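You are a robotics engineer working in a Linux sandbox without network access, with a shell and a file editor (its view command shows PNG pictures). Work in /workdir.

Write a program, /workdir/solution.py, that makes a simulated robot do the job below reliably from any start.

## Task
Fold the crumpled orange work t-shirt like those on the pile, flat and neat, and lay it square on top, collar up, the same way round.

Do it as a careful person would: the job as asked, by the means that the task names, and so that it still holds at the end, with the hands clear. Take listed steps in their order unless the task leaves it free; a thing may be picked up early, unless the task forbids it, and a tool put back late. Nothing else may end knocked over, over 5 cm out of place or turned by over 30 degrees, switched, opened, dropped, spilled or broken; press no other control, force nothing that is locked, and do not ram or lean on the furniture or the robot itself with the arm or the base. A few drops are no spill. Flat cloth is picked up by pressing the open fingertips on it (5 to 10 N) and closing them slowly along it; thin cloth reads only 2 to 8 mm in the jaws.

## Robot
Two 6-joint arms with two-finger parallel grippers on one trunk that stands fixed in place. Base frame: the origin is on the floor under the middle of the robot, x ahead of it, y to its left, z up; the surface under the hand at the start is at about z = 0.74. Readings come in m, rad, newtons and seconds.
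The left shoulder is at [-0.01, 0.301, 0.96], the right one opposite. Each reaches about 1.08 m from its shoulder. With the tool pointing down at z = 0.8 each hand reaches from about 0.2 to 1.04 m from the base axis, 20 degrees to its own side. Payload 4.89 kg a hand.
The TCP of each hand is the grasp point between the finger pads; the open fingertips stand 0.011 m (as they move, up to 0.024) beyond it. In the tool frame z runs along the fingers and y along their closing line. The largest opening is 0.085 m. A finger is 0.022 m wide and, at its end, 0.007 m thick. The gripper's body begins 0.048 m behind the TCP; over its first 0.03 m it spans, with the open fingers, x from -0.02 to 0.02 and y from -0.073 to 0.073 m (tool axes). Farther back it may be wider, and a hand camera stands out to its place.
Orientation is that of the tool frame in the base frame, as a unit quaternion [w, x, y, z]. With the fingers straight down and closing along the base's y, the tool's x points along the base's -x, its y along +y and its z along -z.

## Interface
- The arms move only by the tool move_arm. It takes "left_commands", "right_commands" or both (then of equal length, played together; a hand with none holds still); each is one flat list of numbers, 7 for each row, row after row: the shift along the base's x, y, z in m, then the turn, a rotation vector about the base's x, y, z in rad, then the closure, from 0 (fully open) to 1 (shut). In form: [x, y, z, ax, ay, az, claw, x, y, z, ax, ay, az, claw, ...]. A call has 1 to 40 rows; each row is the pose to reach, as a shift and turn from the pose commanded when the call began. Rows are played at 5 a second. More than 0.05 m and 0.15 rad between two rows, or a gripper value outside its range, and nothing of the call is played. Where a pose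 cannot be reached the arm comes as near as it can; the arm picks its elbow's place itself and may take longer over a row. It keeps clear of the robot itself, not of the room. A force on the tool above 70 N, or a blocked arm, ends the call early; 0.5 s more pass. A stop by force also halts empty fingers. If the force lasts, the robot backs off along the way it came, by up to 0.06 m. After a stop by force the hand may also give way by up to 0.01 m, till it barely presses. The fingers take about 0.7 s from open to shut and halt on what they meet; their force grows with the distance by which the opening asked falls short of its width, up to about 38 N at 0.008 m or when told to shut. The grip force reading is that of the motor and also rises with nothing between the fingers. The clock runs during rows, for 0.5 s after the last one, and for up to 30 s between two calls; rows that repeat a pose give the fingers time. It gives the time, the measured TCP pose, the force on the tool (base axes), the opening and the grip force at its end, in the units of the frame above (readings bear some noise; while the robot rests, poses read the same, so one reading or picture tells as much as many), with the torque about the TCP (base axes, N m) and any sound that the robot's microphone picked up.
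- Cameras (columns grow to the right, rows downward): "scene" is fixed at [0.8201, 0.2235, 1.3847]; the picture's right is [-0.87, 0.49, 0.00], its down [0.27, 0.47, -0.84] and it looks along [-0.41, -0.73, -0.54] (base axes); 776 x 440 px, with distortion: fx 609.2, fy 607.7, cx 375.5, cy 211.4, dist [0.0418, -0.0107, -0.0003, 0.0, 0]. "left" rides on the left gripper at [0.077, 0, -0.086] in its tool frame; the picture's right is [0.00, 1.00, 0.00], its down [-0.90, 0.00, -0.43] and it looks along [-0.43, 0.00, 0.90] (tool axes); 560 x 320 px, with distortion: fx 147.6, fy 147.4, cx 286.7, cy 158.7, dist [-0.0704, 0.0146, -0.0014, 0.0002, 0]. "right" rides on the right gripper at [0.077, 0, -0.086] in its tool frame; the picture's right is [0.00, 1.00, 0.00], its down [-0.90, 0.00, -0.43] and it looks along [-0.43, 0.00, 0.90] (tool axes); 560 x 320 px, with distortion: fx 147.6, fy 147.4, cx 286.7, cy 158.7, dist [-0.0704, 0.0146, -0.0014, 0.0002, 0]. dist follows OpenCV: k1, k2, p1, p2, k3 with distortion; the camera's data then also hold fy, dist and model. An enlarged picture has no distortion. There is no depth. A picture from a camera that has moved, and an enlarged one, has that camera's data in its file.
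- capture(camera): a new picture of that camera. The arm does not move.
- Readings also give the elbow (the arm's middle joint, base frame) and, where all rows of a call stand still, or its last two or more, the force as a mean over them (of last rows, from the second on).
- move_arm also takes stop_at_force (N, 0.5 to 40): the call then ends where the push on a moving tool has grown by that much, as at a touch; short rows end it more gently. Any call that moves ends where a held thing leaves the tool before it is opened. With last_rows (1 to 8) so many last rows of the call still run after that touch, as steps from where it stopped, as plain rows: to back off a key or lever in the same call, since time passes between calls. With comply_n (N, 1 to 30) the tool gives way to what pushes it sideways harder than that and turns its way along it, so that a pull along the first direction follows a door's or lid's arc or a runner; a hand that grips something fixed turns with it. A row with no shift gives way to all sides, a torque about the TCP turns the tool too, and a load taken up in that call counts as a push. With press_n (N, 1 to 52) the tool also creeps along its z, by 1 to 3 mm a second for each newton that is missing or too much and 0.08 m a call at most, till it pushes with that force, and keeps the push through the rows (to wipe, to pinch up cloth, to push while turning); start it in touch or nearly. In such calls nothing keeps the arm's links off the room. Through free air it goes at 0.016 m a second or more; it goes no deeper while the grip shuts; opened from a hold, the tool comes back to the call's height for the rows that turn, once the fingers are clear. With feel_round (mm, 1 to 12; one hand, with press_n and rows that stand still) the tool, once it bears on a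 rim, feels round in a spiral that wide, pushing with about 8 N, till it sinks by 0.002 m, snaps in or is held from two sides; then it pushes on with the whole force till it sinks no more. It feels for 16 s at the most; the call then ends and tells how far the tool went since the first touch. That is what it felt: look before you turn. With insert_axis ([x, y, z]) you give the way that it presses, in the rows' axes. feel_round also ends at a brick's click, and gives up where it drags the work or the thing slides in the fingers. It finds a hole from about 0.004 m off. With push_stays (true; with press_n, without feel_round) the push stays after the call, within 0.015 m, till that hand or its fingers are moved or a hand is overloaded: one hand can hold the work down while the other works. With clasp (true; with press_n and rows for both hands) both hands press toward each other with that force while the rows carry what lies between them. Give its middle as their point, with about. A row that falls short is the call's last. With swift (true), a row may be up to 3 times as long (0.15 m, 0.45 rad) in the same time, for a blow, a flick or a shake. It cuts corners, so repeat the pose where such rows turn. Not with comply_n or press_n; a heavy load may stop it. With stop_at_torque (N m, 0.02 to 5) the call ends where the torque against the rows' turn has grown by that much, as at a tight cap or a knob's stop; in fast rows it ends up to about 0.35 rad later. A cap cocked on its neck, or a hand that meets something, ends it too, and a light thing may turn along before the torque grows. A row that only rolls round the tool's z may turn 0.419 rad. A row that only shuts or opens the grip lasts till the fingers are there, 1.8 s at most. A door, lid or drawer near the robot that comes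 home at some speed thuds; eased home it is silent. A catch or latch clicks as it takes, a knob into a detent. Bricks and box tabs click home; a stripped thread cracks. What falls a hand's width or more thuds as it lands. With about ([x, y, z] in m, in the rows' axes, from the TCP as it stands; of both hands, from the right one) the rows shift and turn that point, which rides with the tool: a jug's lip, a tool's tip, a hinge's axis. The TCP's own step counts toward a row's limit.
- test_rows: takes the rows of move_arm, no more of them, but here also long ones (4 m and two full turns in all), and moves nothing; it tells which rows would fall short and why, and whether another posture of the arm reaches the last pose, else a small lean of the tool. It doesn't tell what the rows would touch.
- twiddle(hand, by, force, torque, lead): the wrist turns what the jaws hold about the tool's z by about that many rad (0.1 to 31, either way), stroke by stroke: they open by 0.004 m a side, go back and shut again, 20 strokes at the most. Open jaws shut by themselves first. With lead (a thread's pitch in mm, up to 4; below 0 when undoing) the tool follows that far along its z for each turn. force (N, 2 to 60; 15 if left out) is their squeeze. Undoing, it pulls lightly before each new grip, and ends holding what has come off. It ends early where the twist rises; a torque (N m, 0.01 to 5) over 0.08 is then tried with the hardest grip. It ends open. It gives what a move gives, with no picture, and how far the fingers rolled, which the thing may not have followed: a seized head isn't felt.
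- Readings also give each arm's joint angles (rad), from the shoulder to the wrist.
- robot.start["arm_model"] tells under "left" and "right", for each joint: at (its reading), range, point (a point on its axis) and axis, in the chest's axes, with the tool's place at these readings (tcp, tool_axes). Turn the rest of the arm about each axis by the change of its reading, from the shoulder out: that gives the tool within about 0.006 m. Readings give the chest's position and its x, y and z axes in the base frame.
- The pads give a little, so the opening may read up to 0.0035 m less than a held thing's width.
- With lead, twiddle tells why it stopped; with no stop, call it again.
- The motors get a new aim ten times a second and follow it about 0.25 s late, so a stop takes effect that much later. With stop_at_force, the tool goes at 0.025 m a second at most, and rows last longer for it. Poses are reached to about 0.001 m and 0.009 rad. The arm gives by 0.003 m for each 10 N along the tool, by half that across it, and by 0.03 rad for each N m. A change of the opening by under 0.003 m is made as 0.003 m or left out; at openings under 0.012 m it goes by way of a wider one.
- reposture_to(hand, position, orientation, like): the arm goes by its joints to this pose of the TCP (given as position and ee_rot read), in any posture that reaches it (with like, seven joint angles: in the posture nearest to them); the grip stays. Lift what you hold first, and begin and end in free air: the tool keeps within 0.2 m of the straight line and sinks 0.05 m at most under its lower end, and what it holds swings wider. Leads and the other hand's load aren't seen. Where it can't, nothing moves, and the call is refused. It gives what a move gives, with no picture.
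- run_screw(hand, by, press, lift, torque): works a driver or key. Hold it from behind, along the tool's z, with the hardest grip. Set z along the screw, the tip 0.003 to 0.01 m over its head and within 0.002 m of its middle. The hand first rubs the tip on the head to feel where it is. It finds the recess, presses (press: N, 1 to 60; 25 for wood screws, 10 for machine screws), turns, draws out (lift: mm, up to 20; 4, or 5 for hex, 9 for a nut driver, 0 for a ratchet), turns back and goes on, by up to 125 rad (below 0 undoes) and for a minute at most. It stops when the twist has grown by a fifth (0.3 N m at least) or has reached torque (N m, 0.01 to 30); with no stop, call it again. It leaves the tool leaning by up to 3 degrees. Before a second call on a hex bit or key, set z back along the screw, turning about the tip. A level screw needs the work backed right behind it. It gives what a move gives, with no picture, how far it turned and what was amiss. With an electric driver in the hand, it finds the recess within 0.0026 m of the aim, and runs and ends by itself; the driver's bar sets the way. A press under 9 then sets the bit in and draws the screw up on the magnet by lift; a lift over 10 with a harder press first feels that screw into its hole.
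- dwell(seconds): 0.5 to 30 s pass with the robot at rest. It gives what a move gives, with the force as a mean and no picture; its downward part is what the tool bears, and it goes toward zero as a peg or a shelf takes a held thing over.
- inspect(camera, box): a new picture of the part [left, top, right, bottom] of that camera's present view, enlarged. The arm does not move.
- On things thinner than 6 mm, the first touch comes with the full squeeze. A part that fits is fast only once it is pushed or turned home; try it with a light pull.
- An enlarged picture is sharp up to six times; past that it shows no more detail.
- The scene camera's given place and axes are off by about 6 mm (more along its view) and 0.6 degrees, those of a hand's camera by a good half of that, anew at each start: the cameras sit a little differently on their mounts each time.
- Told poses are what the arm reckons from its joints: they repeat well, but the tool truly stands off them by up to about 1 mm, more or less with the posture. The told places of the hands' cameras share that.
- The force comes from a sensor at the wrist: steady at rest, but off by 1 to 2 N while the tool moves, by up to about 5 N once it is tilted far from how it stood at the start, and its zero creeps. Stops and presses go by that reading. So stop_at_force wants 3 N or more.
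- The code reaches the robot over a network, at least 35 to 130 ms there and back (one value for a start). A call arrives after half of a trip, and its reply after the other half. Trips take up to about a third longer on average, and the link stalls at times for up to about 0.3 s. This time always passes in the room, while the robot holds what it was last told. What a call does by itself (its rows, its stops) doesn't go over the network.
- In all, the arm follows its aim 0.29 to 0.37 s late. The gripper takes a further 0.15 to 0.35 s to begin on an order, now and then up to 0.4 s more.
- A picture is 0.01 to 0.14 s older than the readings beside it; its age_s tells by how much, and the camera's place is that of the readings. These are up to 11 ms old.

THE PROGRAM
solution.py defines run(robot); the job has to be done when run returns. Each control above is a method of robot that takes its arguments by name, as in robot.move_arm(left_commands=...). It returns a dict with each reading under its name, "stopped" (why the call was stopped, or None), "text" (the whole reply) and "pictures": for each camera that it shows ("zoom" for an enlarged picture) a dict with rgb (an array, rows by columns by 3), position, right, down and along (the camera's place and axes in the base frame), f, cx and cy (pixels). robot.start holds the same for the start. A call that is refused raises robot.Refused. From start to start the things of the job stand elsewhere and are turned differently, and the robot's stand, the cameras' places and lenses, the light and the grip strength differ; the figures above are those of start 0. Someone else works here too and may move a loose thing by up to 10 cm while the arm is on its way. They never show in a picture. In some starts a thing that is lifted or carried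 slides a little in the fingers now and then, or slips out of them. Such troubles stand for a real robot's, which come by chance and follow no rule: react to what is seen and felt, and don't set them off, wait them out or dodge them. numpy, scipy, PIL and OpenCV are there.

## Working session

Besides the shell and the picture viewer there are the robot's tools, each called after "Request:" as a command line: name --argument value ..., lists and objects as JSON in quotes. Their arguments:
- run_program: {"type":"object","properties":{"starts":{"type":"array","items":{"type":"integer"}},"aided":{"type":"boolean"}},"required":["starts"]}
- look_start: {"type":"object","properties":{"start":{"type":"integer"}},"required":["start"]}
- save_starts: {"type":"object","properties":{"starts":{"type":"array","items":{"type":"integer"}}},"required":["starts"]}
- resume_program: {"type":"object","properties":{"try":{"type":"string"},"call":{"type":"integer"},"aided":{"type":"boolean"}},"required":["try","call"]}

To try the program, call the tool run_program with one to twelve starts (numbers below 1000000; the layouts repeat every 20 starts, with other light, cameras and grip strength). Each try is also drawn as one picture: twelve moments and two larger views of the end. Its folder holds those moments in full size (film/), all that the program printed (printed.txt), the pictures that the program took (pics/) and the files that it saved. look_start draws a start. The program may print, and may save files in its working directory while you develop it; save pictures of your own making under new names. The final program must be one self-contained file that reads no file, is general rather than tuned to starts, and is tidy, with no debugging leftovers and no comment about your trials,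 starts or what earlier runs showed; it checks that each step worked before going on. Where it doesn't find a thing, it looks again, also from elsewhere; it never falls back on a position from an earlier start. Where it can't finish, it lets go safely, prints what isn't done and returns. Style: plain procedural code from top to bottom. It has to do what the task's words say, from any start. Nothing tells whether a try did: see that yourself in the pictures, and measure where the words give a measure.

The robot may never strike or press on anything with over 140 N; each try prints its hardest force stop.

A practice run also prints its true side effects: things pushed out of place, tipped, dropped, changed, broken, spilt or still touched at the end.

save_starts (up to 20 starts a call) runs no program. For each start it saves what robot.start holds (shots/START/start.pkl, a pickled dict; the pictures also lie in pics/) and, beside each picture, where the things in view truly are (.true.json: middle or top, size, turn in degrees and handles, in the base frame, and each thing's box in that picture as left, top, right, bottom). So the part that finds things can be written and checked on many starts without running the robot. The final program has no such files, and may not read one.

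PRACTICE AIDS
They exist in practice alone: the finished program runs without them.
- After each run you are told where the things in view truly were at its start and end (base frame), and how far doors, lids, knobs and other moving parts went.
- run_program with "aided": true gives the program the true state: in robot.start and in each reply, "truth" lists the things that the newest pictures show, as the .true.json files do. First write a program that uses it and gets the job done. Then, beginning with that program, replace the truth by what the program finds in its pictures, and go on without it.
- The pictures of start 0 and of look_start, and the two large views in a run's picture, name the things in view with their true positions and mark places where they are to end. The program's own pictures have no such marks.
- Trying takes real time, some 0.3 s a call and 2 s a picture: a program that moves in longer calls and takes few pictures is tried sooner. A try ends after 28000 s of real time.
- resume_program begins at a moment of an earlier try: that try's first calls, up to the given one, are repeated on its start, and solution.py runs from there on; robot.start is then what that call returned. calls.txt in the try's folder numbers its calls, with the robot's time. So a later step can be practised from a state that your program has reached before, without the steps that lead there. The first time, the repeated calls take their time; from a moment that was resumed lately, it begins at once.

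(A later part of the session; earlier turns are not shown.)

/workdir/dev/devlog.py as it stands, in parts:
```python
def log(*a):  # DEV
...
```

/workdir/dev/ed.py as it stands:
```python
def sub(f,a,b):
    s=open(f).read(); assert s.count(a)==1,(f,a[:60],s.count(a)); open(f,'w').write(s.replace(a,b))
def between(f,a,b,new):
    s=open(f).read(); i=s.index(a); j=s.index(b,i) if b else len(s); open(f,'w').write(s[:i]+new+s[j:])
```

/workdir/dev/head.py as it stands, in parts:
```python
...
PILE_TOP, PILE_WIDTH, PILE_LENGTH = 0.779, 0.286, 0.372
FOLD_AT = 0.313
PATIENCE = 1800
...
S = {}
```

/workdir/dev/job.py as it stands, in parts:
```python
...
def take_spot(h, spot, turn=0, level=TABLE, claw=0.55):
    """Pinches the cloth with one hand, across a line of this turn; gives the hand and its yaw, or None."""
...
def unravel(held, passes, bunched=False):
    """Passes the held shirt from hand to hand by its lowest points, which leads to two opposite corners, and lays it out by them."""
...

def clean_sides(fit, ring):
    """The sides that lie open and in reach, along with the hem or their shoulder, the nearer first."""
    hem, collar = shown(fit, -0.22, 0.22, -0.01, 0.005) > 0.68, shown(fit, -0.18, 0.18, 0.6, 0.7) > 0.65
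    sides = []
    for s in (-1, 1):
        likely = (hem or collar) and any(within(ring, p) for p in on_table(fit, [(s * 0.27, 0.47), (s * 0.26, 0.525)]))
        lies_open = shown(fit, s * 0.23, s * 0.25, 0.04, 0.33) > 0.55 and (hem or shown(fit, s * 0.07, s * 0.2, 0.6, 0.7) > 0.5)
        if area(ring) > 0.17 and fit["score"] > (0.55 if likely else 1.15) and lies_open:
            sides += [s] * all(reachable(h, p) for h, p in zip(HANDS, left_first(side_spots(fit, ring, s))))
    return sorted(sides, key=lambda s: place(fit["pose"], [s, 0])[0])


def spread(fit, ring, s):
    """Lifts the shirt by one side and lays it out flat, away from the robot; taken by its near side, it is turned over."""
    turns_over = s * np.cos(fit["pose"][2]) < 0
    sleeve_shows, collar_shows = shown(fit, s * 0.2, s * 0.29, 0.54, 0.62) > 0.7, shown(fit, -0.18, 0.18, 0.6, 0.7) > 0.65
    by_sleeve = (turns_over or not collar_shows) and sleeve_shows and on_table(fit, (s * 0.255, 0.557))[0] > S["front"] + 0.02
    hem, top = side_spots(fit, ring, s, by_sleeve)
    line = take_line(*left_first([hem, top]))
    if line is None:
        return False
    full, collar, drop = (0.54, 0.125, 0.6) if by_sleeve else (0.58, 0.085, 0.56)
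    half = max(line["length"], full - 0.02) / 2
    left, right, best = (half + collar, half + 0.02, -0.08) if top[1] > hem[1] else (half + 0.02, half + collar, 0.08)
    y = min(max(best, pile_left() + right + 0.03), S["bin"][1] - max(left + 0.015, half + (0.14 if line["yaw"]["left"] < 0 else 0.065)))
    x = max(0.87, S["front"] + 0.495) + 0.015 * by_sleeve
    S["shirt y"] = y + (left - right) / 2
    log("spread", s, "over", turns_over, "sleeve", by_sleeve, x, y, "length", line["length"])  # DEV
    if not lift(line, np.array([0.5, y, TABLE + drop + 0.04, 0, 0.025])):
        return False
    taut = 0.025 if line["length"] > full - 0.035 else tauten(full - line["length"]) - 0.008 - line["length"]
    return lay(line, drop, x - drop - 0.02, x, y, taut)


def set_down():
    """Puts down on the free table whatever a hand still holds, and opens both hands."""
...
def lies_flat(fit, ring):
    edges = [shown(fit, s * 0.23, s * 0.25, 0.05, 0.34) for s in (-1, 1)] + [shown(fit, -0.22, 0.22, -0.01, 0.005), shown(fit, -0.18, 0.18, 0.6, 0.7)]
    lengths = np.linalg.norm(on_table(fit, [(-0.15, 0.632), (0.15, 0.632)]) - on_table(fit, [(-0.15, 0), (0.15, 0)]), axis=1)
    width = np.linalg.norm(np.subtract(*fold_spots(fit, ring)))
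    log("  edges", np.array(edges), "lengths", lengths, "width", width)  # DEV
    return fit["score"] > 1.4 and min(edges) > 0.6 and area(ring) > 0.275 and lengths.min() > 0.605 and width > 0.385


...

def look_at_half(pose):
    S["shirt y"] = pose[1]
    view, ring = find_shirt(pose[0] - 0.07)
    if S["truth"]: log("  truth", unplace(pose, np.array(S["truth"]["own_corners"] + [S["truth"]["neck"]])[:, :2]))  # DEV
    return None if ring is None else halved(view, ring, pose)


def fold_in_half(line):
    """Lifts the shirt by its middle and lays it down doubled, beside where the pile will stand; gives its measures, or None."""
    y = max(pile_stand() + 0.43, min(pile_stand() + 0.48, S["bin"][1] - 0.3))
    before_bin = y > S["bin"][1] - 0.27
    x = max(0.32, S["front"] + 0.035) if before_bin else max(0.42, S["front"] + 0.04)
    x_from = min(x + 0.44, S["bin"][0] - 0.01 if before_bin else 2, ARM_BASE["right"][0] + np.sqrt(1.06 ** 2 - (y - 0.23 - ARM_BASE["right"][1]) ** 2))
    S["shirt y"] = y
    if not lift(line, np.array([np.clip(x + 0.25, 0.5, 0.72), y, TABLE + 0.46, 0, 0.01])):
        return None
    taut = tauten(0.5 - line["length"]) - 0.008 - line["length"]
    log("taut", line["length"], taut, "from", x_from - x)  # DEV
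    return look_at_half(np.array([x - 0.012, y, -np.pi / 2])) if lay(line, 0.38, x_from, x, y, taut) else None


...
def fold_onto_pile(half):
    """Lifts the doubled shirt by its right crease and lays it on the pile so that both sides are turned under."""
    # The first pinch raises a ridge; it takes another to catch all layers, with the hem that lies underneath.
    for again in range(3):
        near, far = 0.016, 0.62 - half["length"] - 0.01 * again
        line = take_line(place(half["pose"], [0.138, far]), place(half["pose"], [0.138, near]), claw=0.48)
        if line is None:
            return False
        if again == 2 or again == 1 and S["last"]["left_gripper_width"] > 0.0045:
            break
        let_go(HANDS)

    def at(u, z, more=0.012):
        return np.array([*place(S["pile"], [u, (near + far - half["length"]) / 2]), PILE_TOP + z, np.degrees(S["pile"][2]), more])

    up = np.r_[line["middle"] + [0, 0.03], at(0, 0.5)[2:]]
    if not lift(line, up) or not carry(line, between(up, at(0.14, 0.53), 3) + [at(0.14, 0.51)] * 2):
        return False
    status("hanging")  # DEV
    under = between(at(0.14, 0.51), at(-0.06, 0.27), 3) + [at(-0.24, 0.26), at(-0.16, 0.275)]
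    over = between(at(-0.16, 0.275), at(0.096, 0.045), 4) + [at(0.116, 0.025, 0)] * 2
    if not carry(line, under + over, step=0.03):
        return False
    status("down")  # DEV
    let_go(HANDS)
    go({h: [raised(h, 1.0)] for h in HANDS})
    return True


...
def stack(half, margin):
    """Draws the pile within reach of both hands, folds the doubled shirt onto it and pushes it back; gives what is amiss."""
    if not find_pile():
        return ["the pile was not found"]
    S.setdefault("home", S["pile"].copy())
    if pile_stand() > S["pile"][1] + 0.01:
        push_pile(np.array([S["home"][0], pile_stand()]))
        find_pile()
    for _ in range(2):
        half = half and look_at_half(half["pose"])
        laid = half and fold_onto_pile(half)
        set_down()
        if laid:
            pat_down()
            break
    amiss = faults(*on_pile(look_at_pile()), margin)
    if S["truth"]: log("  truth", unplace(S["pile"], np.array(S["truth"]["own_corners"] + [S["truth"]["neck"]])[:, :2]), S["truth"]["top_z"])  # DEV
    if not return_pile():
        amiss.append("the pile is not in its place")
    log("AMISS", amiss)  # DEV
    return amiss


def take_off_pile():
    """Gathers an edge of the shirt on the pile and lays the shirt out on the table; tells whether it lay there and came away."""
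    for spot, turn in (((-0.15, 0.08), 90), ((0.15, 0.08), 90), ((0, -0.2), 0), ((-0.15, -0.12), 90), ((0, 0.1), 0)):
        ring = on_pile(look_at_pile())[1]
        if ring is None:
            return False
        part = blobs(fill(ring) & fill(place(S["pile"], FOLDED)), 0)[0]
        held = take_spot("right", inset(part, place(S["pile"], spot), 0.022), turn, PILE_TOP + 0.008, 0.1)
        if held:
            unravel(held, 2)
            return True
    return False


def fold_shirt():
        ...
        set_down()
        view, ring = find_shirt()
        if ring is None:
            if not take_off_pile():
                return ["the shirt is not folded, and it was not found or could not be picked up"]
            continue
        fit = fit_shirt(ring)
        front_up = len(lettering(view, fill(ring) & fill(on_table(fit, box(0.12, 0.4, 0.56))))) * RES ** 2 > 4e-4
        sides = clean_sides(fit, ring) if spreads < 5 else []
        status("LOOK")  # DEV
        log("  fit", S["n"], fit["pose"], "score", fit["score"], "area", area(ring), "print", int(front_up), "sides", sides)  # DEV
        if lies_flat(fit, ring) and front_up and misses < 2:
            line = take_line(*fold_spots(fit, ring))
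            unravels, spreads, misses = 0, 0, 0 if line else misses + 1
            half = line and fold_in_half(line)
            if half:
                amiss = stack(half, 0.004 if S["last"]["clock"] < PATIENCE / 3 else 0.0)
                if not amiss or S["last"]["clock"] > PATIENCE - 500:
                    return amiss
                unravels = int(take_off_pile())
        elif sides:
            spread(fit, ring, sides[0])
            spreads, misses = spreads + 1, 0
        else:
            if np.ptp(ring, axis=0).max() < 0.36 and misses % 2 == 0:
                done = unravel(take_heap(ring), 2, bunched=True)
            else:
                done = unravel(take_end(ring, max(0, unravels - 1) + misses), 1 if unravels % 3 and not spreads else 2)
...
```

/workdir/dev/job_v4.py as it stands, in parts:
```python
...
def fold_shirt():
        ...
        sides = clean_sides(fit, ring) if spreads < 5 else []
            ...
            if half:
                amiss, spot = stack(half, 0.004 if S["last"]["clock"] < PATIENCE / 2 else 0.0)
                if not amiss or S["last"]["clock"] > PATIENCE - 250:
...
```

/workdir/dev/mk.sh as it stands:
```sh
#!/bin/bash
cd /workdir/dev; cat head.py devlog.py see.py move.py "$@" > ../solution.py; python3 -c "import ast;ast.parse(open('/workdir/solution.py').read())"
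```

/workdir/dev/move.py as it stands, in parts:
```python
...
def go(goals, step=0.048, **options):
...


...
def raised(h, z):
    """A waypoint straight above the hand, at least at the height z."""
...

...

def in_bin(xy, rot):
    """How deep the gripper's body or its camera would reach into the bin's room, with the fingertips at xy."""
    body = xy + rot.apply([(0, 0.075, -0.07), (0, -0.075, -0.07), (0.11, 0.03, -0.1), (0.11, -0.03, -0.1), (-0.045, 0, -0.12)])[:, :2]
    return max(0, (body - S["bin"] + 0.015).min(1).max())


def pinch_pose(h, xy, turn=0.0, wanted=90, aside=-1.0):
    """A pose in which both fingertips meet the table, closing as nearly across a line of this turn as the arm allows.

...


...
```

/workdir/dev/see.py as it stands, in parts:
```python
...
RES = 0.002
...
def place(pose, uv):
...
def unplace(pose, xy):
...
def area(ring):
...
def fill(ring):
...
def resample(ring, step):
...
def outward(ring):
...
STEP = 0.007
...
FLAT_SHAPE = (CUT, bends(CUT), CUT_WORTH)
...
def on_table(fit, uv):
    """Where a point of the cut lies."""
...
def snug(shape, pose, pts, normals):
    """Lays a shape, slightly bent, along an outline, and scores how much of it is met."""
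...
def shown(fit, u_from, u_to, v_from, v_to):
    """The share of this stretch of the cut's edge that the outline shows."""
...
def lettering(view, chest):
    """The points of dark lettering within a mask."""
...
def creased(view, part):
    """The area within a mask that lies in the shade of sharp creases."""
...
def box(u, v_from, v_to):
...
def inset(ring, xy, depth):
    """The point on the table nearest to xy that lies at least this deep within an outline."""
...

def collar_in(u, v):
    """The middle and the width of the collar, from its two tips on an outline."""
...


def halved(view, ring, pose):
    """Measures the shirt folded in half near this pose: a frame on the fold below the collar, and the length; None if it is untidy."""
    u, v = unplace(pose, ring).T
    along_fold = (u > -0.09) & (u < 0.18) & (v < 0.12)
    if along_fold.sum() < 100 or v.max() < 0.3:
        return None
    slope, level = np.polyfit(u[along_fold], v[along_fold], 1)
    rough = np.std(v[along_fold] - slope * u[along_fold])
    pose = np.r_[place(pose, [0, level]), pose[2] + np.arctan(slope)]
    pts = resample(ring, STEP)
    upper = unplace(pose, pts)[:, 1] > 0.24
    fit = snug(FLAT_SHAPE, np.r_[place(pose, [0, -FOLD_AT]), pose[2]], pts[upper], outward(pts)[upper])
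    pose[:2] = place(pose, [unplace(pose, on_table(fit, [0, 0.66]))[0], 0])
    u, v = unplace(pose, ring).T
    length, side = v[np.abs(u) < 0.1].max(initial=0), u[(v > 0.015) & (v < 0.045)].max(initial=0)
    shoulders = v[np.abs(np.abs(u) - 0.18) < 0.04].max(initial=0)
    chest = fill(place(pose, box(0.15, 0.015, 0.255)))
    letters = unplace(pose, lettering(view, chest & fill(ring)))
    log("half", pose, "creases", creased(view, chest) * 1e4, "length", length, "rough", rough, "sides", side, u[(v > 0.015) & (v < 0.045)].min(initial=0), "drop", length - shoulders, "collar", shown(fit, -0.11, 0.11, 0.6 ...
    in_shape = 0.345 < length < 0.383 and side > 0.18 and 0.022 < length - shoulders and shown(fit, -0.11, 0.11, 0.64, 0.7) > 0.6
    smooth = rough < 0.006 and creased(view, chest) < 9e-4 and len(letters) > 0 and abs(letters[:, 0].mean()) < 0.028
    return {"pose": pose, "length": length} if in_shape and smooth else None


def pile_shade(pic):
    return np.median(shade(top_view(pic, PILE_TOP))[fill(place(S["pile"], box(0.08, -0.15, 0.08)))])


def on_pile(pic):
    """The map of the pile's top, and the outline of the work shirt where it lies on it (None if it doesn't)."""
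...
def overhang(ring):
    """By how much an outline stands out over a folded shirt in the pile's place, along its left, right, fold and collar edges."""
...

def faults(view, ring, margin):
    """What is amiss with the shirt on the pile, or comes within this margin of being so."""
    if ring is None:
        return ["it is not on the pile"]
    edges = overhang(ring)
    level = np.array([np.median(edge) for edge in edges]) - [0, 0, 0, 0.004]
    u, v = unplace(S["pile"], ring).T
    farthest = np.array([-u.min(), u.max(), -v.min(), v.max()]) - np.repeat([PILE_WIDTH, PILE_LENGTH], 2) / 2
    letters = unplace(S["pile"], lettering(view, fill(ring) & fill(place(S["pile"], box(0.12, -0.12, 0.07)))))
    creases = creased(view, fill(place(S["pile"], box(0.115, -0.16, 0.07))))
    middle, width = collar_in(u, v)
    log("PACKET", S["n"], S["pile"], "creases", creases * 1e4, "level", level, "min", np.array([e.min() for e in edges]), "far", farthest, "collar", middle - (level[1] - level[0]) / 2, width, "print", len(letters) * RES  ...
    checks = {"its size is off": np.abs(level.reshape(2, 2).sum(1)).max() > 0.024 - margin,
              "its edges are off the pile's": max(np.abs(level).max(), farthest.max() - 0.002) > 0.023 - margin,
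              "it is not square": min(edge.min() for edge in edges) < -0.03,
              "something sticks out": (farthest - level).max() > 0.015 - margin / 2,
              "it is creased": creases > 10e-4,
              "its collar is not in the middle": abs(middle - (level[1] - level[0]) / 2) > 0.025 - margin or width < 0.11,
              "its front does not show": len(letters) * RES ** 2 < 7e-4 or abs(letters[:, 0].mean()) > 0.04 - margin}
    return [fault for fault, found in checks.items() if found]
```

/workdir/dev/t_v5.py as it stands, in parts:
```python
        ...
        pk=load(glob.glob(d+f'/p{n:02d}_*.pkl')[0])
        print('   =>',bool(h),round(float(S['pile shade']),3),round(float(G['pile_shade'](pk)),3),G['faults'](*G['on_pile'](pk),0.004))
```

View /workdir/pics/o1.png

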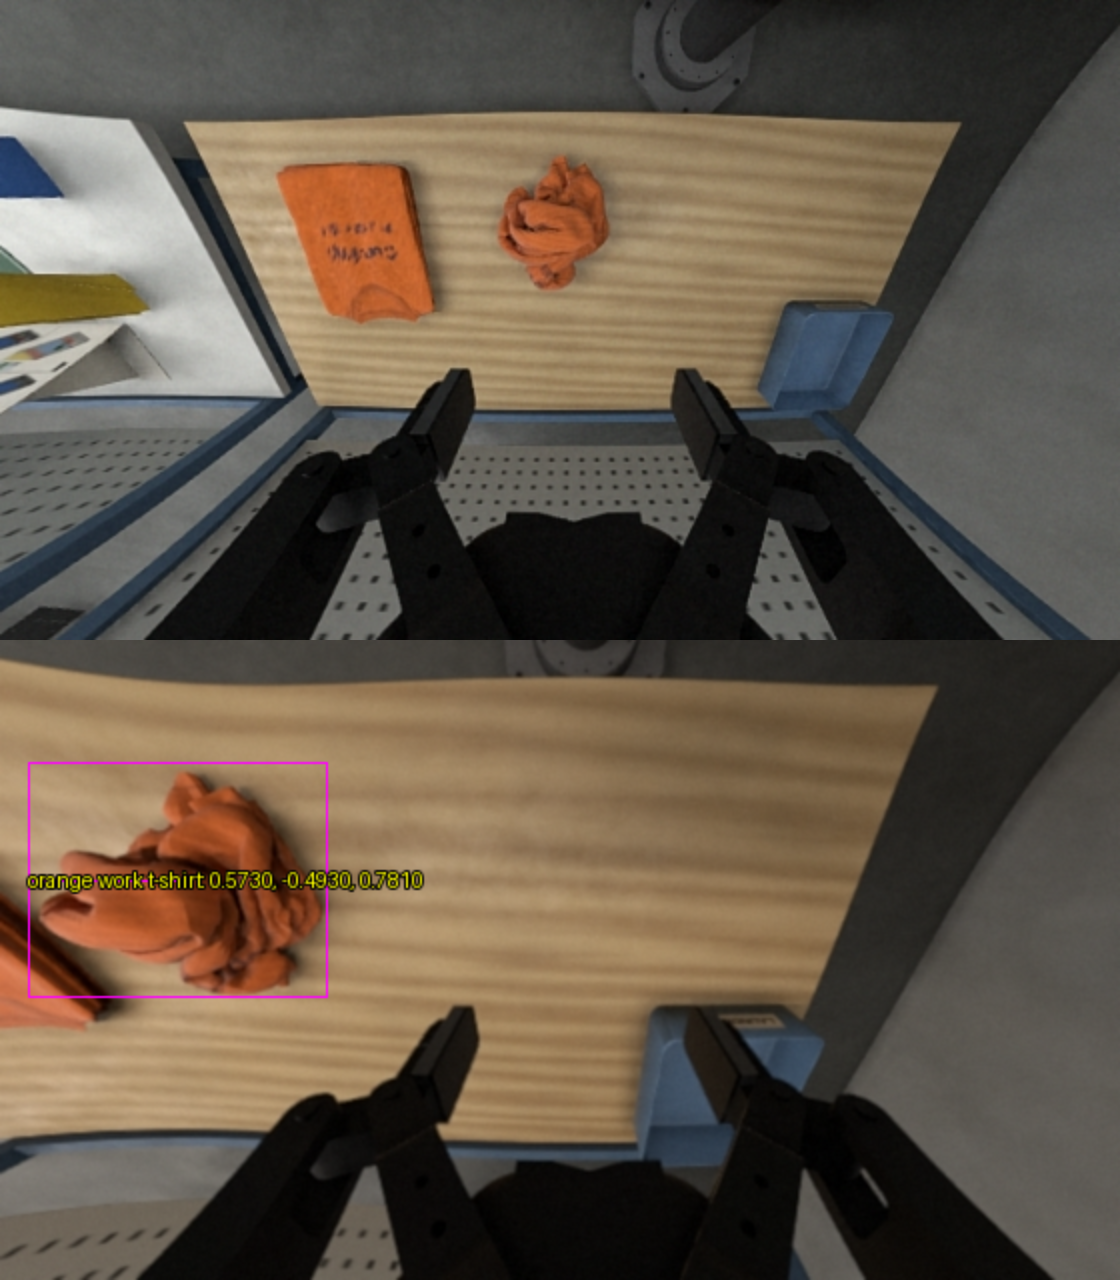

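```bash
cd /workdir/dev; cat > e16.py <<'EOF'
from ed import *
# --- final check
between('see.py','def collar_in(u, v):','def pile_shade(pic):','''def halved(view, ring, pose):
    """Measures the shirt folded in half near this pose, or gives None.

    Gives a frame on the fold below the collar, the length, and the worst flaw as a share of what is allowed."""
    u, v = unplace(pose, ring).T
    along_fold = (u > -0.09) & (u < 0.18) & (v < 0.12)
    if along_fold.sum() < 100 or v.max() < 0.3:
        return None
    slope, level = np.polyfit(u[along_fold], v[along_fold], 1)
    rough = np.std(v[along_fold] - slope * u[along_fold])
    pose = np.r_[place(pose, [0, level]), pose[2] + np.arctan(slope)]
    pts = resample(ring, STEP)
    upper = unplace(pose, pts)[:, 1] > 0.24
    chest = fill(place(pose, box(0.15, 0.015, 0.255)))
    letters = lettering(view, chest & fill(ring))
    if upper.sum() < 20 or len(letters) == 0:
        return None
    fit = snug(FLAT_SHAPE, np.r_[place(pose, [0, -FOLD_AT]), pose[2]], pts[upper], outward(pts)[upper])
    pose[:2] = place(pose, [unplace(pose, on_table(fit, [0, 0.66]))[0], 0])
    u, v = unplace(pose, ring).T
    length, side = v[np.abs(u) < 0.1].max(initial=0), u[(v > 0.015) & (v < 0.045)].max(initial=0)
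    collar = length - v[np.abs(np.abs(u) - 0.18) < 0.04].max(initial=0)
    flaws = [abs(length - 0.364) / 0.019, (0.24 - side) / 0.06, (0.033 - collar) / 0.011, (1 - shown(fit, -0.11, 0.11, 0.64, 0.7)) / 0.4,
             rough / 0.006, creased(view, chest) / 6e-4, abs(unplace(pose, letters)[:, 0].mean()) / 0.03]
    log("half", pose, "length", length, "flaws", np.array(flaws))  # DEV
    return {"pose": pose, "length": length, "flaw": max(flaws)}


''')
between('see.py','def faults(view, ring, margin):',None,'''def faults(view, ring, margin):
    """What is amiss with the shirt on the pile, or comes within this margin of being so."""
    if ring is None:
        return ["it is not on the pile"]
    edges = overhang(ring)
    level = np.array([np.median(edge) for edge in edges]) - [0, 0, 0, 0.004]
    u, v = unplace(S["pile"], ring).T
    farthest = np.array([-u.min(), u.max(), -v.min(), v.max()]) - np.repeat([PILE_WIDTH, PILE_LENGTH], 2) / 2
    inner = cv2.erode(fill(ring).astype(np.uint8), np.ones((9, 9), np.uint8)) > 0
    chest, shoulders = [inner & fill(place(S["pile"], part)) for part in (box(0.115, -0.16, 0.07), box(0.15, 0.07, 0.2))]
    if min(chest.sum(), shoulders.sum()) < 1000:
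        return ["it does not cover the pile"]
    letters = unplace(S["pile"], lettering(view, chest))
    tips = [(v - (np.abs(u - at) > 0.045)).argmax() for at in (-0.07, 0.07)]
    log("PACKET", S["n"], S["pile"], "creases", creased(view, chest) * 1e4, creased(view, shoulders) * 1e4, "level", level, "min", np.array([e.min() for e in edges]), "far", farthest, "collar", u[tips].mean() - (level[1] - level[0]) / 2, np.ptp(u[tips]), np.ptp(v[tips]), "print", len(letters) * RES ** 2 * 1e4, letters.mean(0) if len(letters) else None)  # DEV
    checks = {"its size is off": np.abs(level.reshape(2, 2).sum(1)).max() > 0.024 - margin,
              "its edges are off the pile's": max(np.abs(level).max(), farthest.max() - 0.002) > 0.023 - margin,
              "it is not square": min(edge.min() for edge in edges) < -0.03,
              "something sticks out": (farthest - level).max() > 0.015 - margin / 2,
              "it is creased": creased(view, chest) > 6e-4 - margin / 20 or creased(view, shoulders) > 9e-4 - margin / 20,
              "its collar is out of shape": abs(np.ptp(u[tips]) - 0.15) > 0.023 - 2 * margin or np.ptp(v[tips]) > 0.018,
              "its collar is not in the middle": abs(u[tips].mean() - (level[1] - level[0]) / 2) > 0.025 - margin,
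              "its front does not show": len(letters) * RES ** 2 < 7e-4 or abs(letters[:, 0].mean()) > 0.04 - margin}
    return [fault for fault, found in checks.items() if found]
''')
# --- bin
between('move.py','def in_bin(xy, rot):','def pinch_pose(','''def in_bin(xy, rot):
    """How deep the fingers, the gripper's body or its camera would reach into the bin's room, with the fingertips at xy."""
    corners = [(x, y, z) for x in (-0.02, 0.02) for y in (-0.075, 0.075) for z in (0, -0.1)] + [(0.11, 0.03, -0.1), (0.11, -0.03, -0.1), (-0.045, 0, -0.12)]
    return max(0, (xy + rot.apply(corners)[:, :2] - S["bin"] + 0.025).min(1).max())


''')
# --- sides
sub('job.py','''        lies_open = shown(fit, s * 0.23, s * 0.25, 0.04, 0.33) > 0.55 and (hem or shown(fit, s * 0.07, s * 0.2, 0.6, 0.7) > 0.5)
        if area(ring) > 0.17 and fit["score"] > (0.55 if likely else 1.15) and lies_open:
''','''        top_shows = shown(fit, s * 0.07, s * 0.2, 0.6, 0.7) > 0.5 or hem and sleeve_shows(fit, s)
        if fit["score"] > (0.55 if likely else 1.15) and shown(fit, s * 0.23, s * 0.25, 0.04, 0.33) > 0.55 and top_shows:
''')
sub('job.py','''def clean_sides(fit, ring):
    """The sides that lie open and in reach, along with the hem or their shoulder, the nearer first."""''','''def sleeve_shows(fit, s):
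    return shown(fit, s * 0.2, s * 0.29, 0.54, 0.62) > 0.7


def clean_sides(fit, ring):
    """The sides that lie open and in reach, along with their shoulder or with the hem and their sleeve, the nearer first."""''')
sub('job.py','''    sleeve_shows, collar_shows = shown(fit, s * 0.2, s * 0.29, 0.54, 0.62) > 0.7, shown(fit, -0.18, 0.18, 0.6, 0.7) > 0.65
    by_sleeve = (turns_over or not collar_shows) and sleeve_shows and''','''    collar_shows = shown(fit, -0.18, 0.18, 0.6, 0.7) > 0.65
    by_sleeve = (turns_over or not collar_shows) and sleeve_shows(fit, s) and''')
sub('job.py','sides = clean_sides(fit, ring) if spreads < 5 else []','sides = clean_sides(fit, ring) if spreads < 5 and area(ring) > (0.22 if spreads else 0.17) else []')
sub('job.py','lengths.min() > 0.605 and width > 0.385','lengths.min() > 0.598 and width > 0.405')
# --- halves
sub('job.py','''def look_at_half(pose):
''','''def look_at_half(pose, allowed):
    """The measures of the doubled shirt near this pose, or None if its worst flaw is over what is allowed."""
''')
sub('job.py','''    return None if ring is None else halved(view, ring, pose)
''','''    half = None if ring is None else halved(view, ring, pose)
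    return half if half and half["flaw"] < allowed else None
''')
sub('job.py','look_at_half(np.array([x - 0.012, y, -np.pi / 2])) if','look_at_half(np.array([x - 0.012, y, -np.pi / 2]), 1.0) if')
sub('job.py','look_at_half(half["pose"])','look_at_half(half["pose"], 1.5)')
# --- placement
sub('job.py','''    def at(u, z, more=0.012):
        return np.array([*place(S["pile"], [u, (near + far - half["length"]) / 2]), PILE_TOP + z, np.degrees(S["pile"][2]), more])
''','''    # The cloth settles a little short of the hands, and more so the farther they reach.
    v = (near + far - half["length"]) / 2 + 0.007 + 0.04 * (S["pile"][0] - 0.6)

    def at(u, z, more=0.012):
        return np.array([*place(S["pile"], [u, v]), PILE_TOP + z, np.degrees(S["pile"][2]), more])
''')
sub('job.py','between(up, at(0.14, 0.53), 3) + [at(0.14, 0.51)] * 2','between(up, at(0.144, 0.53), 3) + [at(0.144, 0.51)] * 2')
sub('job.py','between(at(0.14, 0.51), at(-0.06, 0.27), 3) + [at(-0.24, 0.26), at(-0.16, 0.275)]','between(at(0.144, 0.51), at(-0.056, 0.27), 3) + [at(-0.236, 0.26), at(-0.156, 0.275)]')
sub('job.py','between(at(-0.16, 0.275), at(0.096, 0.045), 4) + [at(0.116, 0.025, 0)] * 2','between(at(-0.156, 0.275), at(0.092, 0.045), 4) + [at(0.112, 0.025, 0)] * 2')
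# --- redo
sub('job.py','''        held = take_spot("right", inset(part, place(S["pile"], spot), 0.022), turn, PILE_TOP + 0.008, 0.1)
        if held:
            unravel(held, 2)
            return True
''','''        if take_spot("right", inset(part, place(S["pile"], spot), 0.022), turn, PILE_TOP + 0.008, 0.1):
            go({"right": [raised("right", 1.0)]})
            set_down()
            return True
''')
sub('job.py','                unravels = int(take_off_pile())\n','                take_off_pile()\n')
sub('job.py','< PATIENCE / 3 else','< PATIENCE / 2 else')
EOF
python3 e16.py && ./mk.sh job.py && sed -i "s/print('   =>',bool(h)/print('   =>',h and round(float(h['flaw']),2)/" t_v5.py && python3 t_v5.py 020,021,022 | grep -v "^.*true" | sed 's/ \[[^]]*\] length/ length/' | cut -c1-260
```

```text
      half length 0.368 flaws [0.219, -0.035, -0.064, 0.0, 0.185, 0.313, 0.38]
      PACKET 0 [0.619, -0.233, -1.508] creases 0.76 5.48 level [0.002, 0.004, 0.004, 0.01] min [-0.008, -0.002, -0.0, 0.013] far [0.003, 0.006, 0.017, -0.0] collar 0.001 0.14 0.005 print 29.96 [0.016, -0.005]
   => 0.38 0.209 0.261 []
      half length 0.368 flaws [0.189, -0.235, 0.332, 0.0, 0.086, 0.227, 0.364]
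      PACKET 0 [0.569, -0.272, -1.552] creases 0.0 3.48 level [0.01, -0.001, 0.014, 0.005] min [0.007, -0.005, 0.011, 0.004] far [0.013, 0.001, 0.019, -0.006] collar 0.005 0.148 0.005 print 30.32 [0.012, -0.008]
   => 0.36 0.175 0.217 []
      half length 0.375 flaws [0.597, -0.041, 0.046, 0.0, 0.102, 0.0, 0.142]
      PACKET 0 [0.468, -0.34, -1.519] creases 0.48 1.2 level [0.006, 0.005, -0.002, 0.005] min [0.003, -0.001, -0.005, 0.007] far [0.008, 0.013, 0.004, -0.006] collar 0.017 0.146 0.0 print 28.08 [0.012, -0.001]
   => 0.6 0.21 0.25 []
      half length 0.382 flaws [0.931, 0.34, -0.894, 0.0, 0.348, 1.873, 0.453]
      PACKET 0 [0.467, -0.335, -1.535] creases 4.16 6.72 level [0.014, 0.008, 0.007, 0.009] min [-0.0, -0.001, -0.007, -0.002] far [0.016, 0.016, 0.02, 0.001] collar 0.006 0.126 0.009 print 25.56 [0.017, -0.006]
   => 1.87 0.17 0.214 ['its size is off', 'it is creased', 'its collar is out of shape']
      half length 0.37 flaws [0.302, -0.01, -0.411, 0.0, 0.132, 0.0, 0.162]
      PACKET 0 [0.523, -0.297, -1.512] creases 0.8 0.08 level [0.01, -0.002, -0.008, 0.011] min [0.003, -0.005, -0.012, 0.013] far [0.011, 0.001, -0.005, -0.0] collar 0.007 0.146 0.001 print 30.32 [0.01, -0.002]
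   => 0.3 0.193 0.238 []
      half length 0.38 flaws [0.862, 0.356, 0.338, 0.0, 0.086, 0.0, 0.397]
      PACKET 0 [0.77, -0.057, -1.538] creases 0.44 0.0 level [0.002, -0.007, -0.0, -0.003] min [-0.017, -0.019, -0.003, -0.001] far [0.003, 0.004, 0.003, -0.01] collar -0.02 0.178 0.004 print 28.64 [-0.023, 0.006]
   => 0.86 0.201 0.242 ['its collar is out of shape']
      half length 0.367 flaws [0.15, 0.388, 0.475, 0.0, 0.185, 0.0, 0.401]
      PACKET 0 [0.568, -0.265, -1.5] creases 1.2 1.6 level [0.004, -0.0, 0.003, -0.006] min [0.001, -0.004, -0.002, -0.005] far [0.005, 0.005, 0.008, -0.008] collar 0.003 0.147 0.012 print 31.6 [-0.007, -0.019]
   => 0.47 0.211 0.256 []
      half length 0.376 flaws [0.622, -0.085, 0.016, 0.0, 0.152, 0.0, 0.182]
      PACKET 0 [0.565, -0.276, -1.511] creases 1.48 3.2 level [-0.003, 0.008, 0.029, 0.002] min [-0.005, 0.005, 0.012, 0.003] far [-0.001, 0.009, 0.059, -0.007] collar -0.0 0.146 0.001 print 26.16 [0.008, -0.007]
   => 0.62 0.199 0.245 ['its size is off', "its edges are off the pile's", 'something sticks out']
      half length 0.374 flaws [0.512, 0.028, -0.123, 0.0, 0.098, 0.413, 0.399]
      PACKET 0 [0.613, -0.229, -1.524] creases 1.88 2.6 level [0.012, 0.006, 0.003, 0.004] min [0.005, 0.003, 0.0, 0.005] far [0.014, 0.008, 0.006, -0.007] collar -0.001 0.142 0.001 print 29.88 [0.015, -0.013]
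   => 0.51 0.192 0.234 []
      half length 0.355 flaws [0.477, -0.232, 0.212, 0.0, 0.088, 0.22, 0.384]
      PACKET 0 [0.571, -0.275, -1.558] creases 0.0 2.72 level [0.01, 0.005, -0.012, 0.005] min [0.008, 0.002, -0.019, 0.002] far [0.012, 0.012, -0.007, -0.006] collar 0.009 0.14 0.006 print 30.28 [0.014, -0.012]
   => 0.48 0.197 0.242 []
      half length 0.366 flaws [0.129, 0.04, 0.154, 0.0, 0.084, 0.0, 0.181]
      PACKET 0 [0.668, -0.18, -1.528] creases 0.24 1.76 level [0.007, 0.016, -0.01, 0.004] min [0.003, 0.012, -0.011, 0.0] far [0.008, 0.017, -0.006, -0.008] collar 0.018 0.146 0.006 print 28.84 [0.03, -0.008]
   => 0.18 0.177 0.224 ['its size is off']
      half length 0.374 flaws [0.526, -0.058, -0.091, 0.0, 0.0, 0.0, 0.185]
      PACKET 0 [0.469, -0.344, -1.512] creases 3.16 1.32 level [0.003, 0.018, -0.008, 0.002] min [-0.001, 0.014, -0.01, 0.002] far [0.005, 0.02, -0.003, -0.01] collar 0.013 0.148 0.003 print 25.28 [0.018, -0.003]
   => 0.53 0.193 0.239 ['its size is off']
      half length 0.365 flaws [0.027, 0.019, 0.033, 0.0, 0.096, 0.0, 0.16]
      PACKET 0 [0.474, -0.272, -1.557] creases 0.0 3.16 level [0.006, 0.003, 0.006, 0.002] min [-0.007, -0.005, 0.001, 0.005] far [0.007, 0.003, 0.012, -0.005] collar 0.007 0.146 0.006 print 29.04 [0.009, -0.013]
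   => 0.16 0.207 0.255 []
      half length 0.359 flaws [0.27, -0.057, 0.224, 0.0, 0.205, 1.187, 1.334]
      PACKET 0 [0.464, -0.338, -1.511] creases 2.76 6.56 level [0.005, 0.001, 0.006, 0.008] min [-0.01, -0.006, -0.002, 0.006] far [0.011, 0.005, 0.009, -0.004] collar 0.007 0.124 0.001 print 25.96 [0.041, -0.006]
   => 1.33 0.183 0.216 ['its collar is out of shape', 'its front does not show']
      half length 0.361 flaws [0.149, -0.012, -0.016, 0.0, 0.126, 0.027, 0.178]
      PACKET 0 [0.664, -0.181, -1.512] creases 3.2 4.48 level [0.012, 0.011, -0.008, 0.005] min [0.01, 0.009, -0.01, 0.006] far [0.013, 0.015, -0.007, -0.006] collar 0.014 0.14 0.002 print 31.96 [0.023, -0.016]
   => 0.18 0.227 0.273 ['its size is off']
      half length 0.358 flaws [0.326, 0.376, -0.002, 0.0, 0.114, 1.28, 0.242]
      PACKET 0 [0.765, -0.068, -1.537] creases 1.92 0.0 level [0.01, 0.01, 0.002, -0.001] min [0.008, 0.008, -0.008, -0.003] far [0.011, 0.018, 0.004, -0.015] collar 0.007 0.144 0.005 print 26.56 [0.008, -0.016]
   => 1.28 0.204 0.247 []
      half length 0.351 flaws [0.702, 0.126, 1.413, 0.071, 0.193, 0.24, 0.593]
      PACKET 0 [0.563, -0.274, -1.526] creases 3.32 3.04 level [-0.001, 0.003, 0.006, 0.0] min [-0.008, -0.006, -0.005, -0.008] far [0.0, 0.008, 0.01, -0.021] collar 0.001 0.084 0.008 print 34.52 [-0.016, -0.04]
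   => 1.41 0.196 0.244 ['its collar is out of shape']
      half length 0.356 flaws [0.403, 0.06, 0.228, 0.0, 0.128, 0.247, 0.365]
      PACKET 0 [0.566, -0.275, -1.495] creases 0.08 2.68 level [0.002, 0.012, 0.007, -0.004] min [-0.001, 0.007, -0.001, -0.005] far [0.003, 0.014, 0.011, -0.015] collar 0.004 0.146 0.001 print 28.4 [0.017, -0.016]
   => 0.4 0.199 0.254 []
      half length 0.362 flaws [0.081, 0.243, 0.221, 0.0, 0.095, 0.0, 0.15]
      PACKET 0 [0.567, -0.274, -1.507] creases 0.0 1.84 level [0.003, 0.018, -0.007, -0.006] min [-0.001, 0.015, -0.009, -0.007] far [0.005, 0.019, -0.001, -0.014] collar 0.005 0.15 0.002 print 25.92 [0.018, -0.017]
   => 0.24 0.161 0.201 ['its size is off']
      half length 0.361 flaws [0.152, 0.003, -0.09, 0.0, 0.195, 0.0, 0.35]
      PACKET 0 [0.623, -0.228, -1.537] creases 0.0 0.48 level [0.002, 0.006, 0.003, -0.005] min [-0.003, 0.004, 0.0, -0.004] far [0.005, 0.008, 0.01, -0.013] collar -0.009 0.15 0.001 print 33.08 [-0.005, -0.02]
   => 0.35 0.209 0.253 []
      half length 0.374 flaws [0.538, 0.01, -0.076, 0.0, 0.076, 0.0, 0.168]
      PACKET 0 [0.577, -0.268, -1.543] creases 0.0 13.96 level [-0.002, 0.012, -0.001, -0.014] min [-0.007, 0.01, -0.003, -0.013] far [0.0, 0.015, 0.001, -0.011] collar 0.0 0.133 0.022 print 25.68 [0.009, -0.003]
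   => 0.54 0.21 0.257 ['it is creased', 'its collar is out of shape']
      half length 0.369 flaws [0.262, -0.044, -0.047, 0.0, 0.164, 0.0, 0.095]
      PACKET 0 [0.467, -0.338, -1.521] creases 1.04 0.0 level [0.007, 0.006, 0.001, 0.007] min [0.003, 0.005, -0.002, 0.002] far [0.008, 0.012, 0.004, -0.005] collar 0.005 0.152 0.004 print 31.2 [-0.001, -0.013]
   => 0.26 0.215 0.261 []
      half length 0.359 flaws [0.274, 0.136, -0.666, 0.0, 0.145, 0.44, 0.553]
      PACKET 0 [0.474, -0.331, -1.527] creases 2.52 5.8 level [0.013, 0.007, -0.007, 0.007] min [0.008, -0.001, -0.01, 0.009] far [0.013, 0.008, -0.002, -0.003] collar 0.003 0.142 0.002 print 28.04 [0.017, -0.01]
   => 0.55 0.199 0.244 []
      half length 0.372 flaws [0.426, 0.075, 0.124, 0.0, 0.108, 0.0, 0.195]
      PACKET 0 [0.468, -0.338, -1.508] creases 0.0 0.68 level [0.001, 0.004, -0.002, -0.004] min [-0.003, 0.003, -0.005, -0.003] far [0.002, 0.008, 0.003, -0.011] collar -0.003 0.146 0.003 print 31.4 [0.002, -0.016]
   => 0.43 0.197 0.246 []
      half length 0.367 flaws [0.182, -0.043, 0.047, 0.0, 0.097, 0.0, 0.023]
      PACKET 0 [0.663, -0.19, -1.509] creases 0.12 0.4 level [0.004, 0.013, 0.011, -0.009] min [0.001, 0.011, 0.008, -0.01] far [0.005, 0.019, 0.017, -0.019] collar 0.01 0.148 0.003 print 31.44 [0.015, -0.03]
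   => 0.18 0.202 0.238 []
      half length 0.366 flaws [0.081, -0.042, 0.107, 0.0, 0.196, 0.0, 0.101]
      PACKET 0 [0.763, -0.075, -1.527] creases 0.0 0.72 level [0.003, 0.004, 0.014, -0.011] min [-0.002, 0.001, 0.008, -0.012] far [0.004, 0.008, 0.02, -0.021] collar -0.003 0.15 0.003 print 29.48 [-0.002, -0.023]
   => 0.2 0.199 0.246 []
      half length 0.358 flaws [0.305, 0.096, 0.117, 0.0, 0.229, 0.0, 0.406]
      PACKET 0 [0.565, -0.276, -1.529] creases 0.0 0.2 level [-0.002, 0.005, 0.007, -0.008] min [-0.004, -0.003, 0.004, -0.009] far [0.003, 0.009, 0.012, -0.018] collar 0.004 0.144 0.004 print 27.72 [-0.004, -0.018]
   => 0.41 0.206 0.257 []
      half length 0.364 flaws [0.025, 0.117, 0.028, 0.0, 0.105, 0.0, 0.014]
      PACKET 0 [0.617, -0.226, -1.495] creases 0.32 3.0 level [0.004, 0.007, -0.003, -0.001] min [0.001, 0.005, -0.006, -0.003] far [0.006, 0.01, 0.002, -0.011] collar -0.003 0.146 0.001 print 31.52 [0.007, -0.017]
   => 0.12 0.227 0.269 []
      half length 0.365 flaws [0.031, 0.489, 0.286, 0.0, 0.216, 1.26, 0.107]
      PACKET 0 [0.662, -0.189, -1.515] creases 6.12 1.76 level [0.005, 0.015, 0.006, -0.014] min [-0.004, 0.007, 0.003, -0.015] far [0.008, 0.016, 0.014, -0.024] collar -0.008 0.13 0.001 print 27.16 [0.011, -0.027]
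   => 1.26 0.219 0.272 ['its size is off', 'it is creased', 'its collar is out of shape']
      half length 0.359 flaws [0.257, -0.176, 0.299, 0.0, 0.157, 0.14, 0.232]
      PACKET 0 [0.714, -0.142, -1.521] creases 0.0 0.08 level [0.002, 0.015, 0.009, -0.017] min [0.001, 0.012, -0.001, -0.018] far [0.004, 0.018, 0.013, -0.024] collar 0.007 0.144 0.005 print 30.04 [0.021, -0.028]
   => 0.3 0.213 0.257 []
```

```bash
cd /workdir/dev; cat t_fit3.py; cat /tmp/fake2.py; cat vis.py; cat ../runs/022_start80/pics/312_zoom.json | head -50; cat ../runs/022_start80/printed.txt
```

```text
import glob,re,os,pickle,sys
from vis import *
G={}; exec(open('/workdir/solution.py').read(),G); S=G['S']; S['n']=0; G['log']=lambda *a:0
globals().update({k:G[k] for k in ('to_cell','on_table','CUT')})
out=[]
for d in sorted(sum([glob.glob(f'/workdir/runs/{a}*') for a in sys.argv[1].split(',')],[])):
    L=open(d+'/log.txt').read(); fs=sorted(glob.glob(d+'/p[0-9]*_*.pkl'))
    pic=load([f for f in fs if 'survey' in f][-1]); S['pile']=G['pile_in'](pic); S['front'],S['end'],S['bin']=G['room_in'](pic)
    for m in re.finditer(r'fit (\d+) \[.*?\] score (\S+) area (\S+) print \S+ sides (.*)',L):
        if float(m[2])>1.25 or float(m[3])<0.1: continue
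        view,rings=G['cloth_in'](load(glob.glob(d+f'/p{int(m[1]):02d}_*.pkl')[0])); ring=rings[0]
        fit=G['fit_shirt'](ring); sides=G['clean_sides'](fit,ring)
        im=np.clip(view,0,255).astype(np.uint8); P=lambda p: tuple(int(v) for v in to_cell(p))
        if sides:
            cv2.polylines(im,[to_cell(on_table(fit,CUT)).astype(np.int32)],True,(0,0,255))
            for p in G['side_spots'](fit,ring,sides[0],G['shown'](fit,sides[0]*.2,sides[0]*.29,.54,.62)>.7 and G['shown'](fit,-.18,.18,.6,.7)<.65): cv2.circle(im,P(p),7,(0,255,0) if m[4]=='[]' else (255,255,255),-1)
        cv2.circle(im,P(G['tip'](ring,np.array([1.,0]),0.4)),7,(0,0,0),2)
        c=to_cell((ring.min(0)+ring.max(0))/2).astype(int); im=np.pad(im,((200,200),(250,250),(0,0)))[c[1]+30:c[1]+370,c[0]+20:c[0]+480]
        print(d[-2:],m[1],sides,end=" | "); im=cv2.resize(im,(299,221)); cv2.putText(im,f"{d[-2:]}:{m[1]} {fit['score']:.2f} {sides}",(2,14),0,0.5,(255,255,255)); out.append(im)
out+=[np.zeros_like(out[0])]*(-len(out)%6)
save('/workdir/pics/o1.png',np.vstack([np.hstack(out[i:i+6]) for i in range(0,len(out),6)]))
# smoke test: a fake robot that replays stored pictures
import pickle, numpy as np, glob, os, sys, time
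from scipy.spatial.transform import Rotation as R
os.chdir('/tmp')
src=open('/workdir/solution.py').read(); G={}; exec(src,G)
L=lambda f: pickle.load(open('/workdir/runs/'+f,'rb'))
class Rb:
    Refused=RuntimeError
    def __init__(s):
        s.start=pickle.load(open('/workdir/shots/11/start.pkl','rb')); s.st={k:v for k,v in s.start.items() if k!='pictures'}; s.st['stopped']=None
        heap=L('016_start13/p02_right.pkl'); diag=L('005_start11/l5.pkl'); flat=L('015_start11/p01_b.pkl'); half=L('015_start11/p02_h.pkl'); pile=L('016_start13/p04_pile.pkl')
        s.q={'survey':[heap],'find_shirt':[heap,heap,diag,diag,flat,flat]+[half]*4+[flat,flat]+[half]*40,'take_tail':[L('005_start11/r1.pkl'),L('005_start11/l3.pkl')]*9,'look_at_pile':[pile]*99}
    def nxt(s):
        f=sys._getframe()
        while f.f_code.co_name not in s.q: f=f.f_back
        return s.q[f.f_code.co_name].pop(0) if f else None
    def dwell(s,**k): return dict(s.st)
    def test_rows(s,**k):
        for v in k.values(): assert len(v)<=280 and len(v)%7==0
        assert len({len(v) for v in k.values()})==1
        return {'text':'every row is in reach'}
    def move_arm(s,**k):
        assert len({len(v) for n,v in k.items() if 'commands' in n})==1
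        for h in ('left','right'):
            if h+'_commands' in k:
                r=np.array(k[h+'_commands']).reshape(-1,7); assert len(r)<=40
                d=np.diff(np.vstack([np.zeros(7),r]),axis=0); assert np.linalg.norm(d[:,:3],axis=1).max()<0.0501
                rr=R.from_rotvec(np.vstack([np.zeros(3),r[:,3:6]])); assert (rr[1:]*rr[:-1].inv()).magnitude().max()<0.15
                w,x,y,z=s.st[h+'_ee_rot']; q=(R.from_rotvec(r[-1,3:6])*R.from_quat([x,y,z,w])).as_quat()
                s.st[h+'_ee_rot']=q[[3,0,1,2]].tolist(); s.st[h+'_position']=(s.st[h+'_position']+r[-1,:3]).tolist(); s.st[h+'_gripper_width']=max(0.004,0.085*(1-r[-1,6]))
        s.st['clock']+=0.2*len(r)+0.6
        return dict(s.st)
    def capture(s,camera):
        try: return {'pictures':{camera:s.nxt()}}
        except AttributeError: return {'pictures':{camera:None}}
    def inspect(s,camera,box): return {'pictures':{'zoom':s.nxt()}}
G['lies_flat']=lambda f,r: G['area'](r)>0.28
ho=G['halved']
G['halved']=lambda v,r,p: ho(v,r,p) or {'pose':p,'length':0.365}
G['PATIENCE']=1000
G['run'](Rb())

S=G['S']; pk=L('021_start62/p14_pile.pkl'); S['robot'].robot.q['look_at_pile']=[pk]*9; S['robot'].robot.q['take_tail']=[L('005_start11/r1.pkl'),L('005_start11/l3.pkl')]*9; S['pile']=np.array([0.668,-0.18,-1.528]); S['pile shade']=0.177; S['calls']=0
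print(G['take_off_pile']())
import numpy as np, cv2, pickle
def project(p, P):
    d = np.asarray(P, float) - p["position"]
    z = d @ p["along"]; zz = np.where(z > 1e-3, z, 1e-3)
    x = d @ p["right"] / zz; y = d @ p["down"] / zz
    ok = z > 1e-3
    if "dist" in p:
        k1, k2, p1, p2, k3 = p["dist"]
        r2 = x * x + y * y
        ok = ok & (r2 < 6)
        g = 1 + k1 * r2 + k2 * r2 ** 2 + k3 * r2 ** 3
        x, y = x * g + 2 * p1 * x * y + p2 * (r2 + 2 * x * x), y * g + p1 * (r2 + 2 * y * y) + 2 * p2 * x * y
    u = p["f"] * x + p["cx"]; v = p.get("fy", p["f"]) * y + p["cy"]
    return np.where(ok, u, -1e3), np.where(ok, v, -1e3)
def ortho(p, z=0.742, x0=0.1, x1=1.3, y0=-1.3, y1=1.3, res=0.002, grid=True):
    xs = np.arange(x1, x0, -res); ys = np.arange(y1, y0, -res)
    X, Y = np.meshgrid(xs, ys, indexing="ij")
    u, v = project(p, np.stack([X, Y, np.full_like(X, z)], -1))
    im = cv2.remap(np.ascontiguousarray(p["rgb"]), u.astype(np.float32), v.astype(np.float32), cv2.INTER_CUBIC)
    if grid:
        for x in np.arange(np.ceil(x0*10)/10, x1, 0.1):
            r = int(round((x1 - x) / res)); cv2.line(im, (0, r), (8, r), (0,255,255)); cv2.putText(im, f"{x:.1f}", (10, r+4), 0, 0.35, (0,255,255))
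            for y in np.arange(np.ceil(y0*10)/10, y1, 0.1):
                cv2.circle(im, (int(round((y1 - y) / res)), r), 1, (0,255,255), -1)
        for y in np.arange(np.ceil(y0*10)/10, y1, 0.1):
            c = int(round((y1 - y) / res)); cv2.putText(im, f"{y:.1f}", (c-10, 10), 0, 0.35, (0,255,255))
    return im
def load(f): return pickle.load(open(f, "rb"))
def save(f, im): cv2.imwrite(f, np.ascontiguousarray(im[..., ::-1]))
{"position": [0.5988, -0.2269, 1.3308], "right": [0.0042, 1.0, -0.001], "down": [0.9046, -0.0033, 0.4263], "along": [0.4263, -0.0026, -0.9046], "f": 265.4, "cx": 281.4, "cy": 308.2, "age_s": 0.036}The shirt lies folded on the pile.
```

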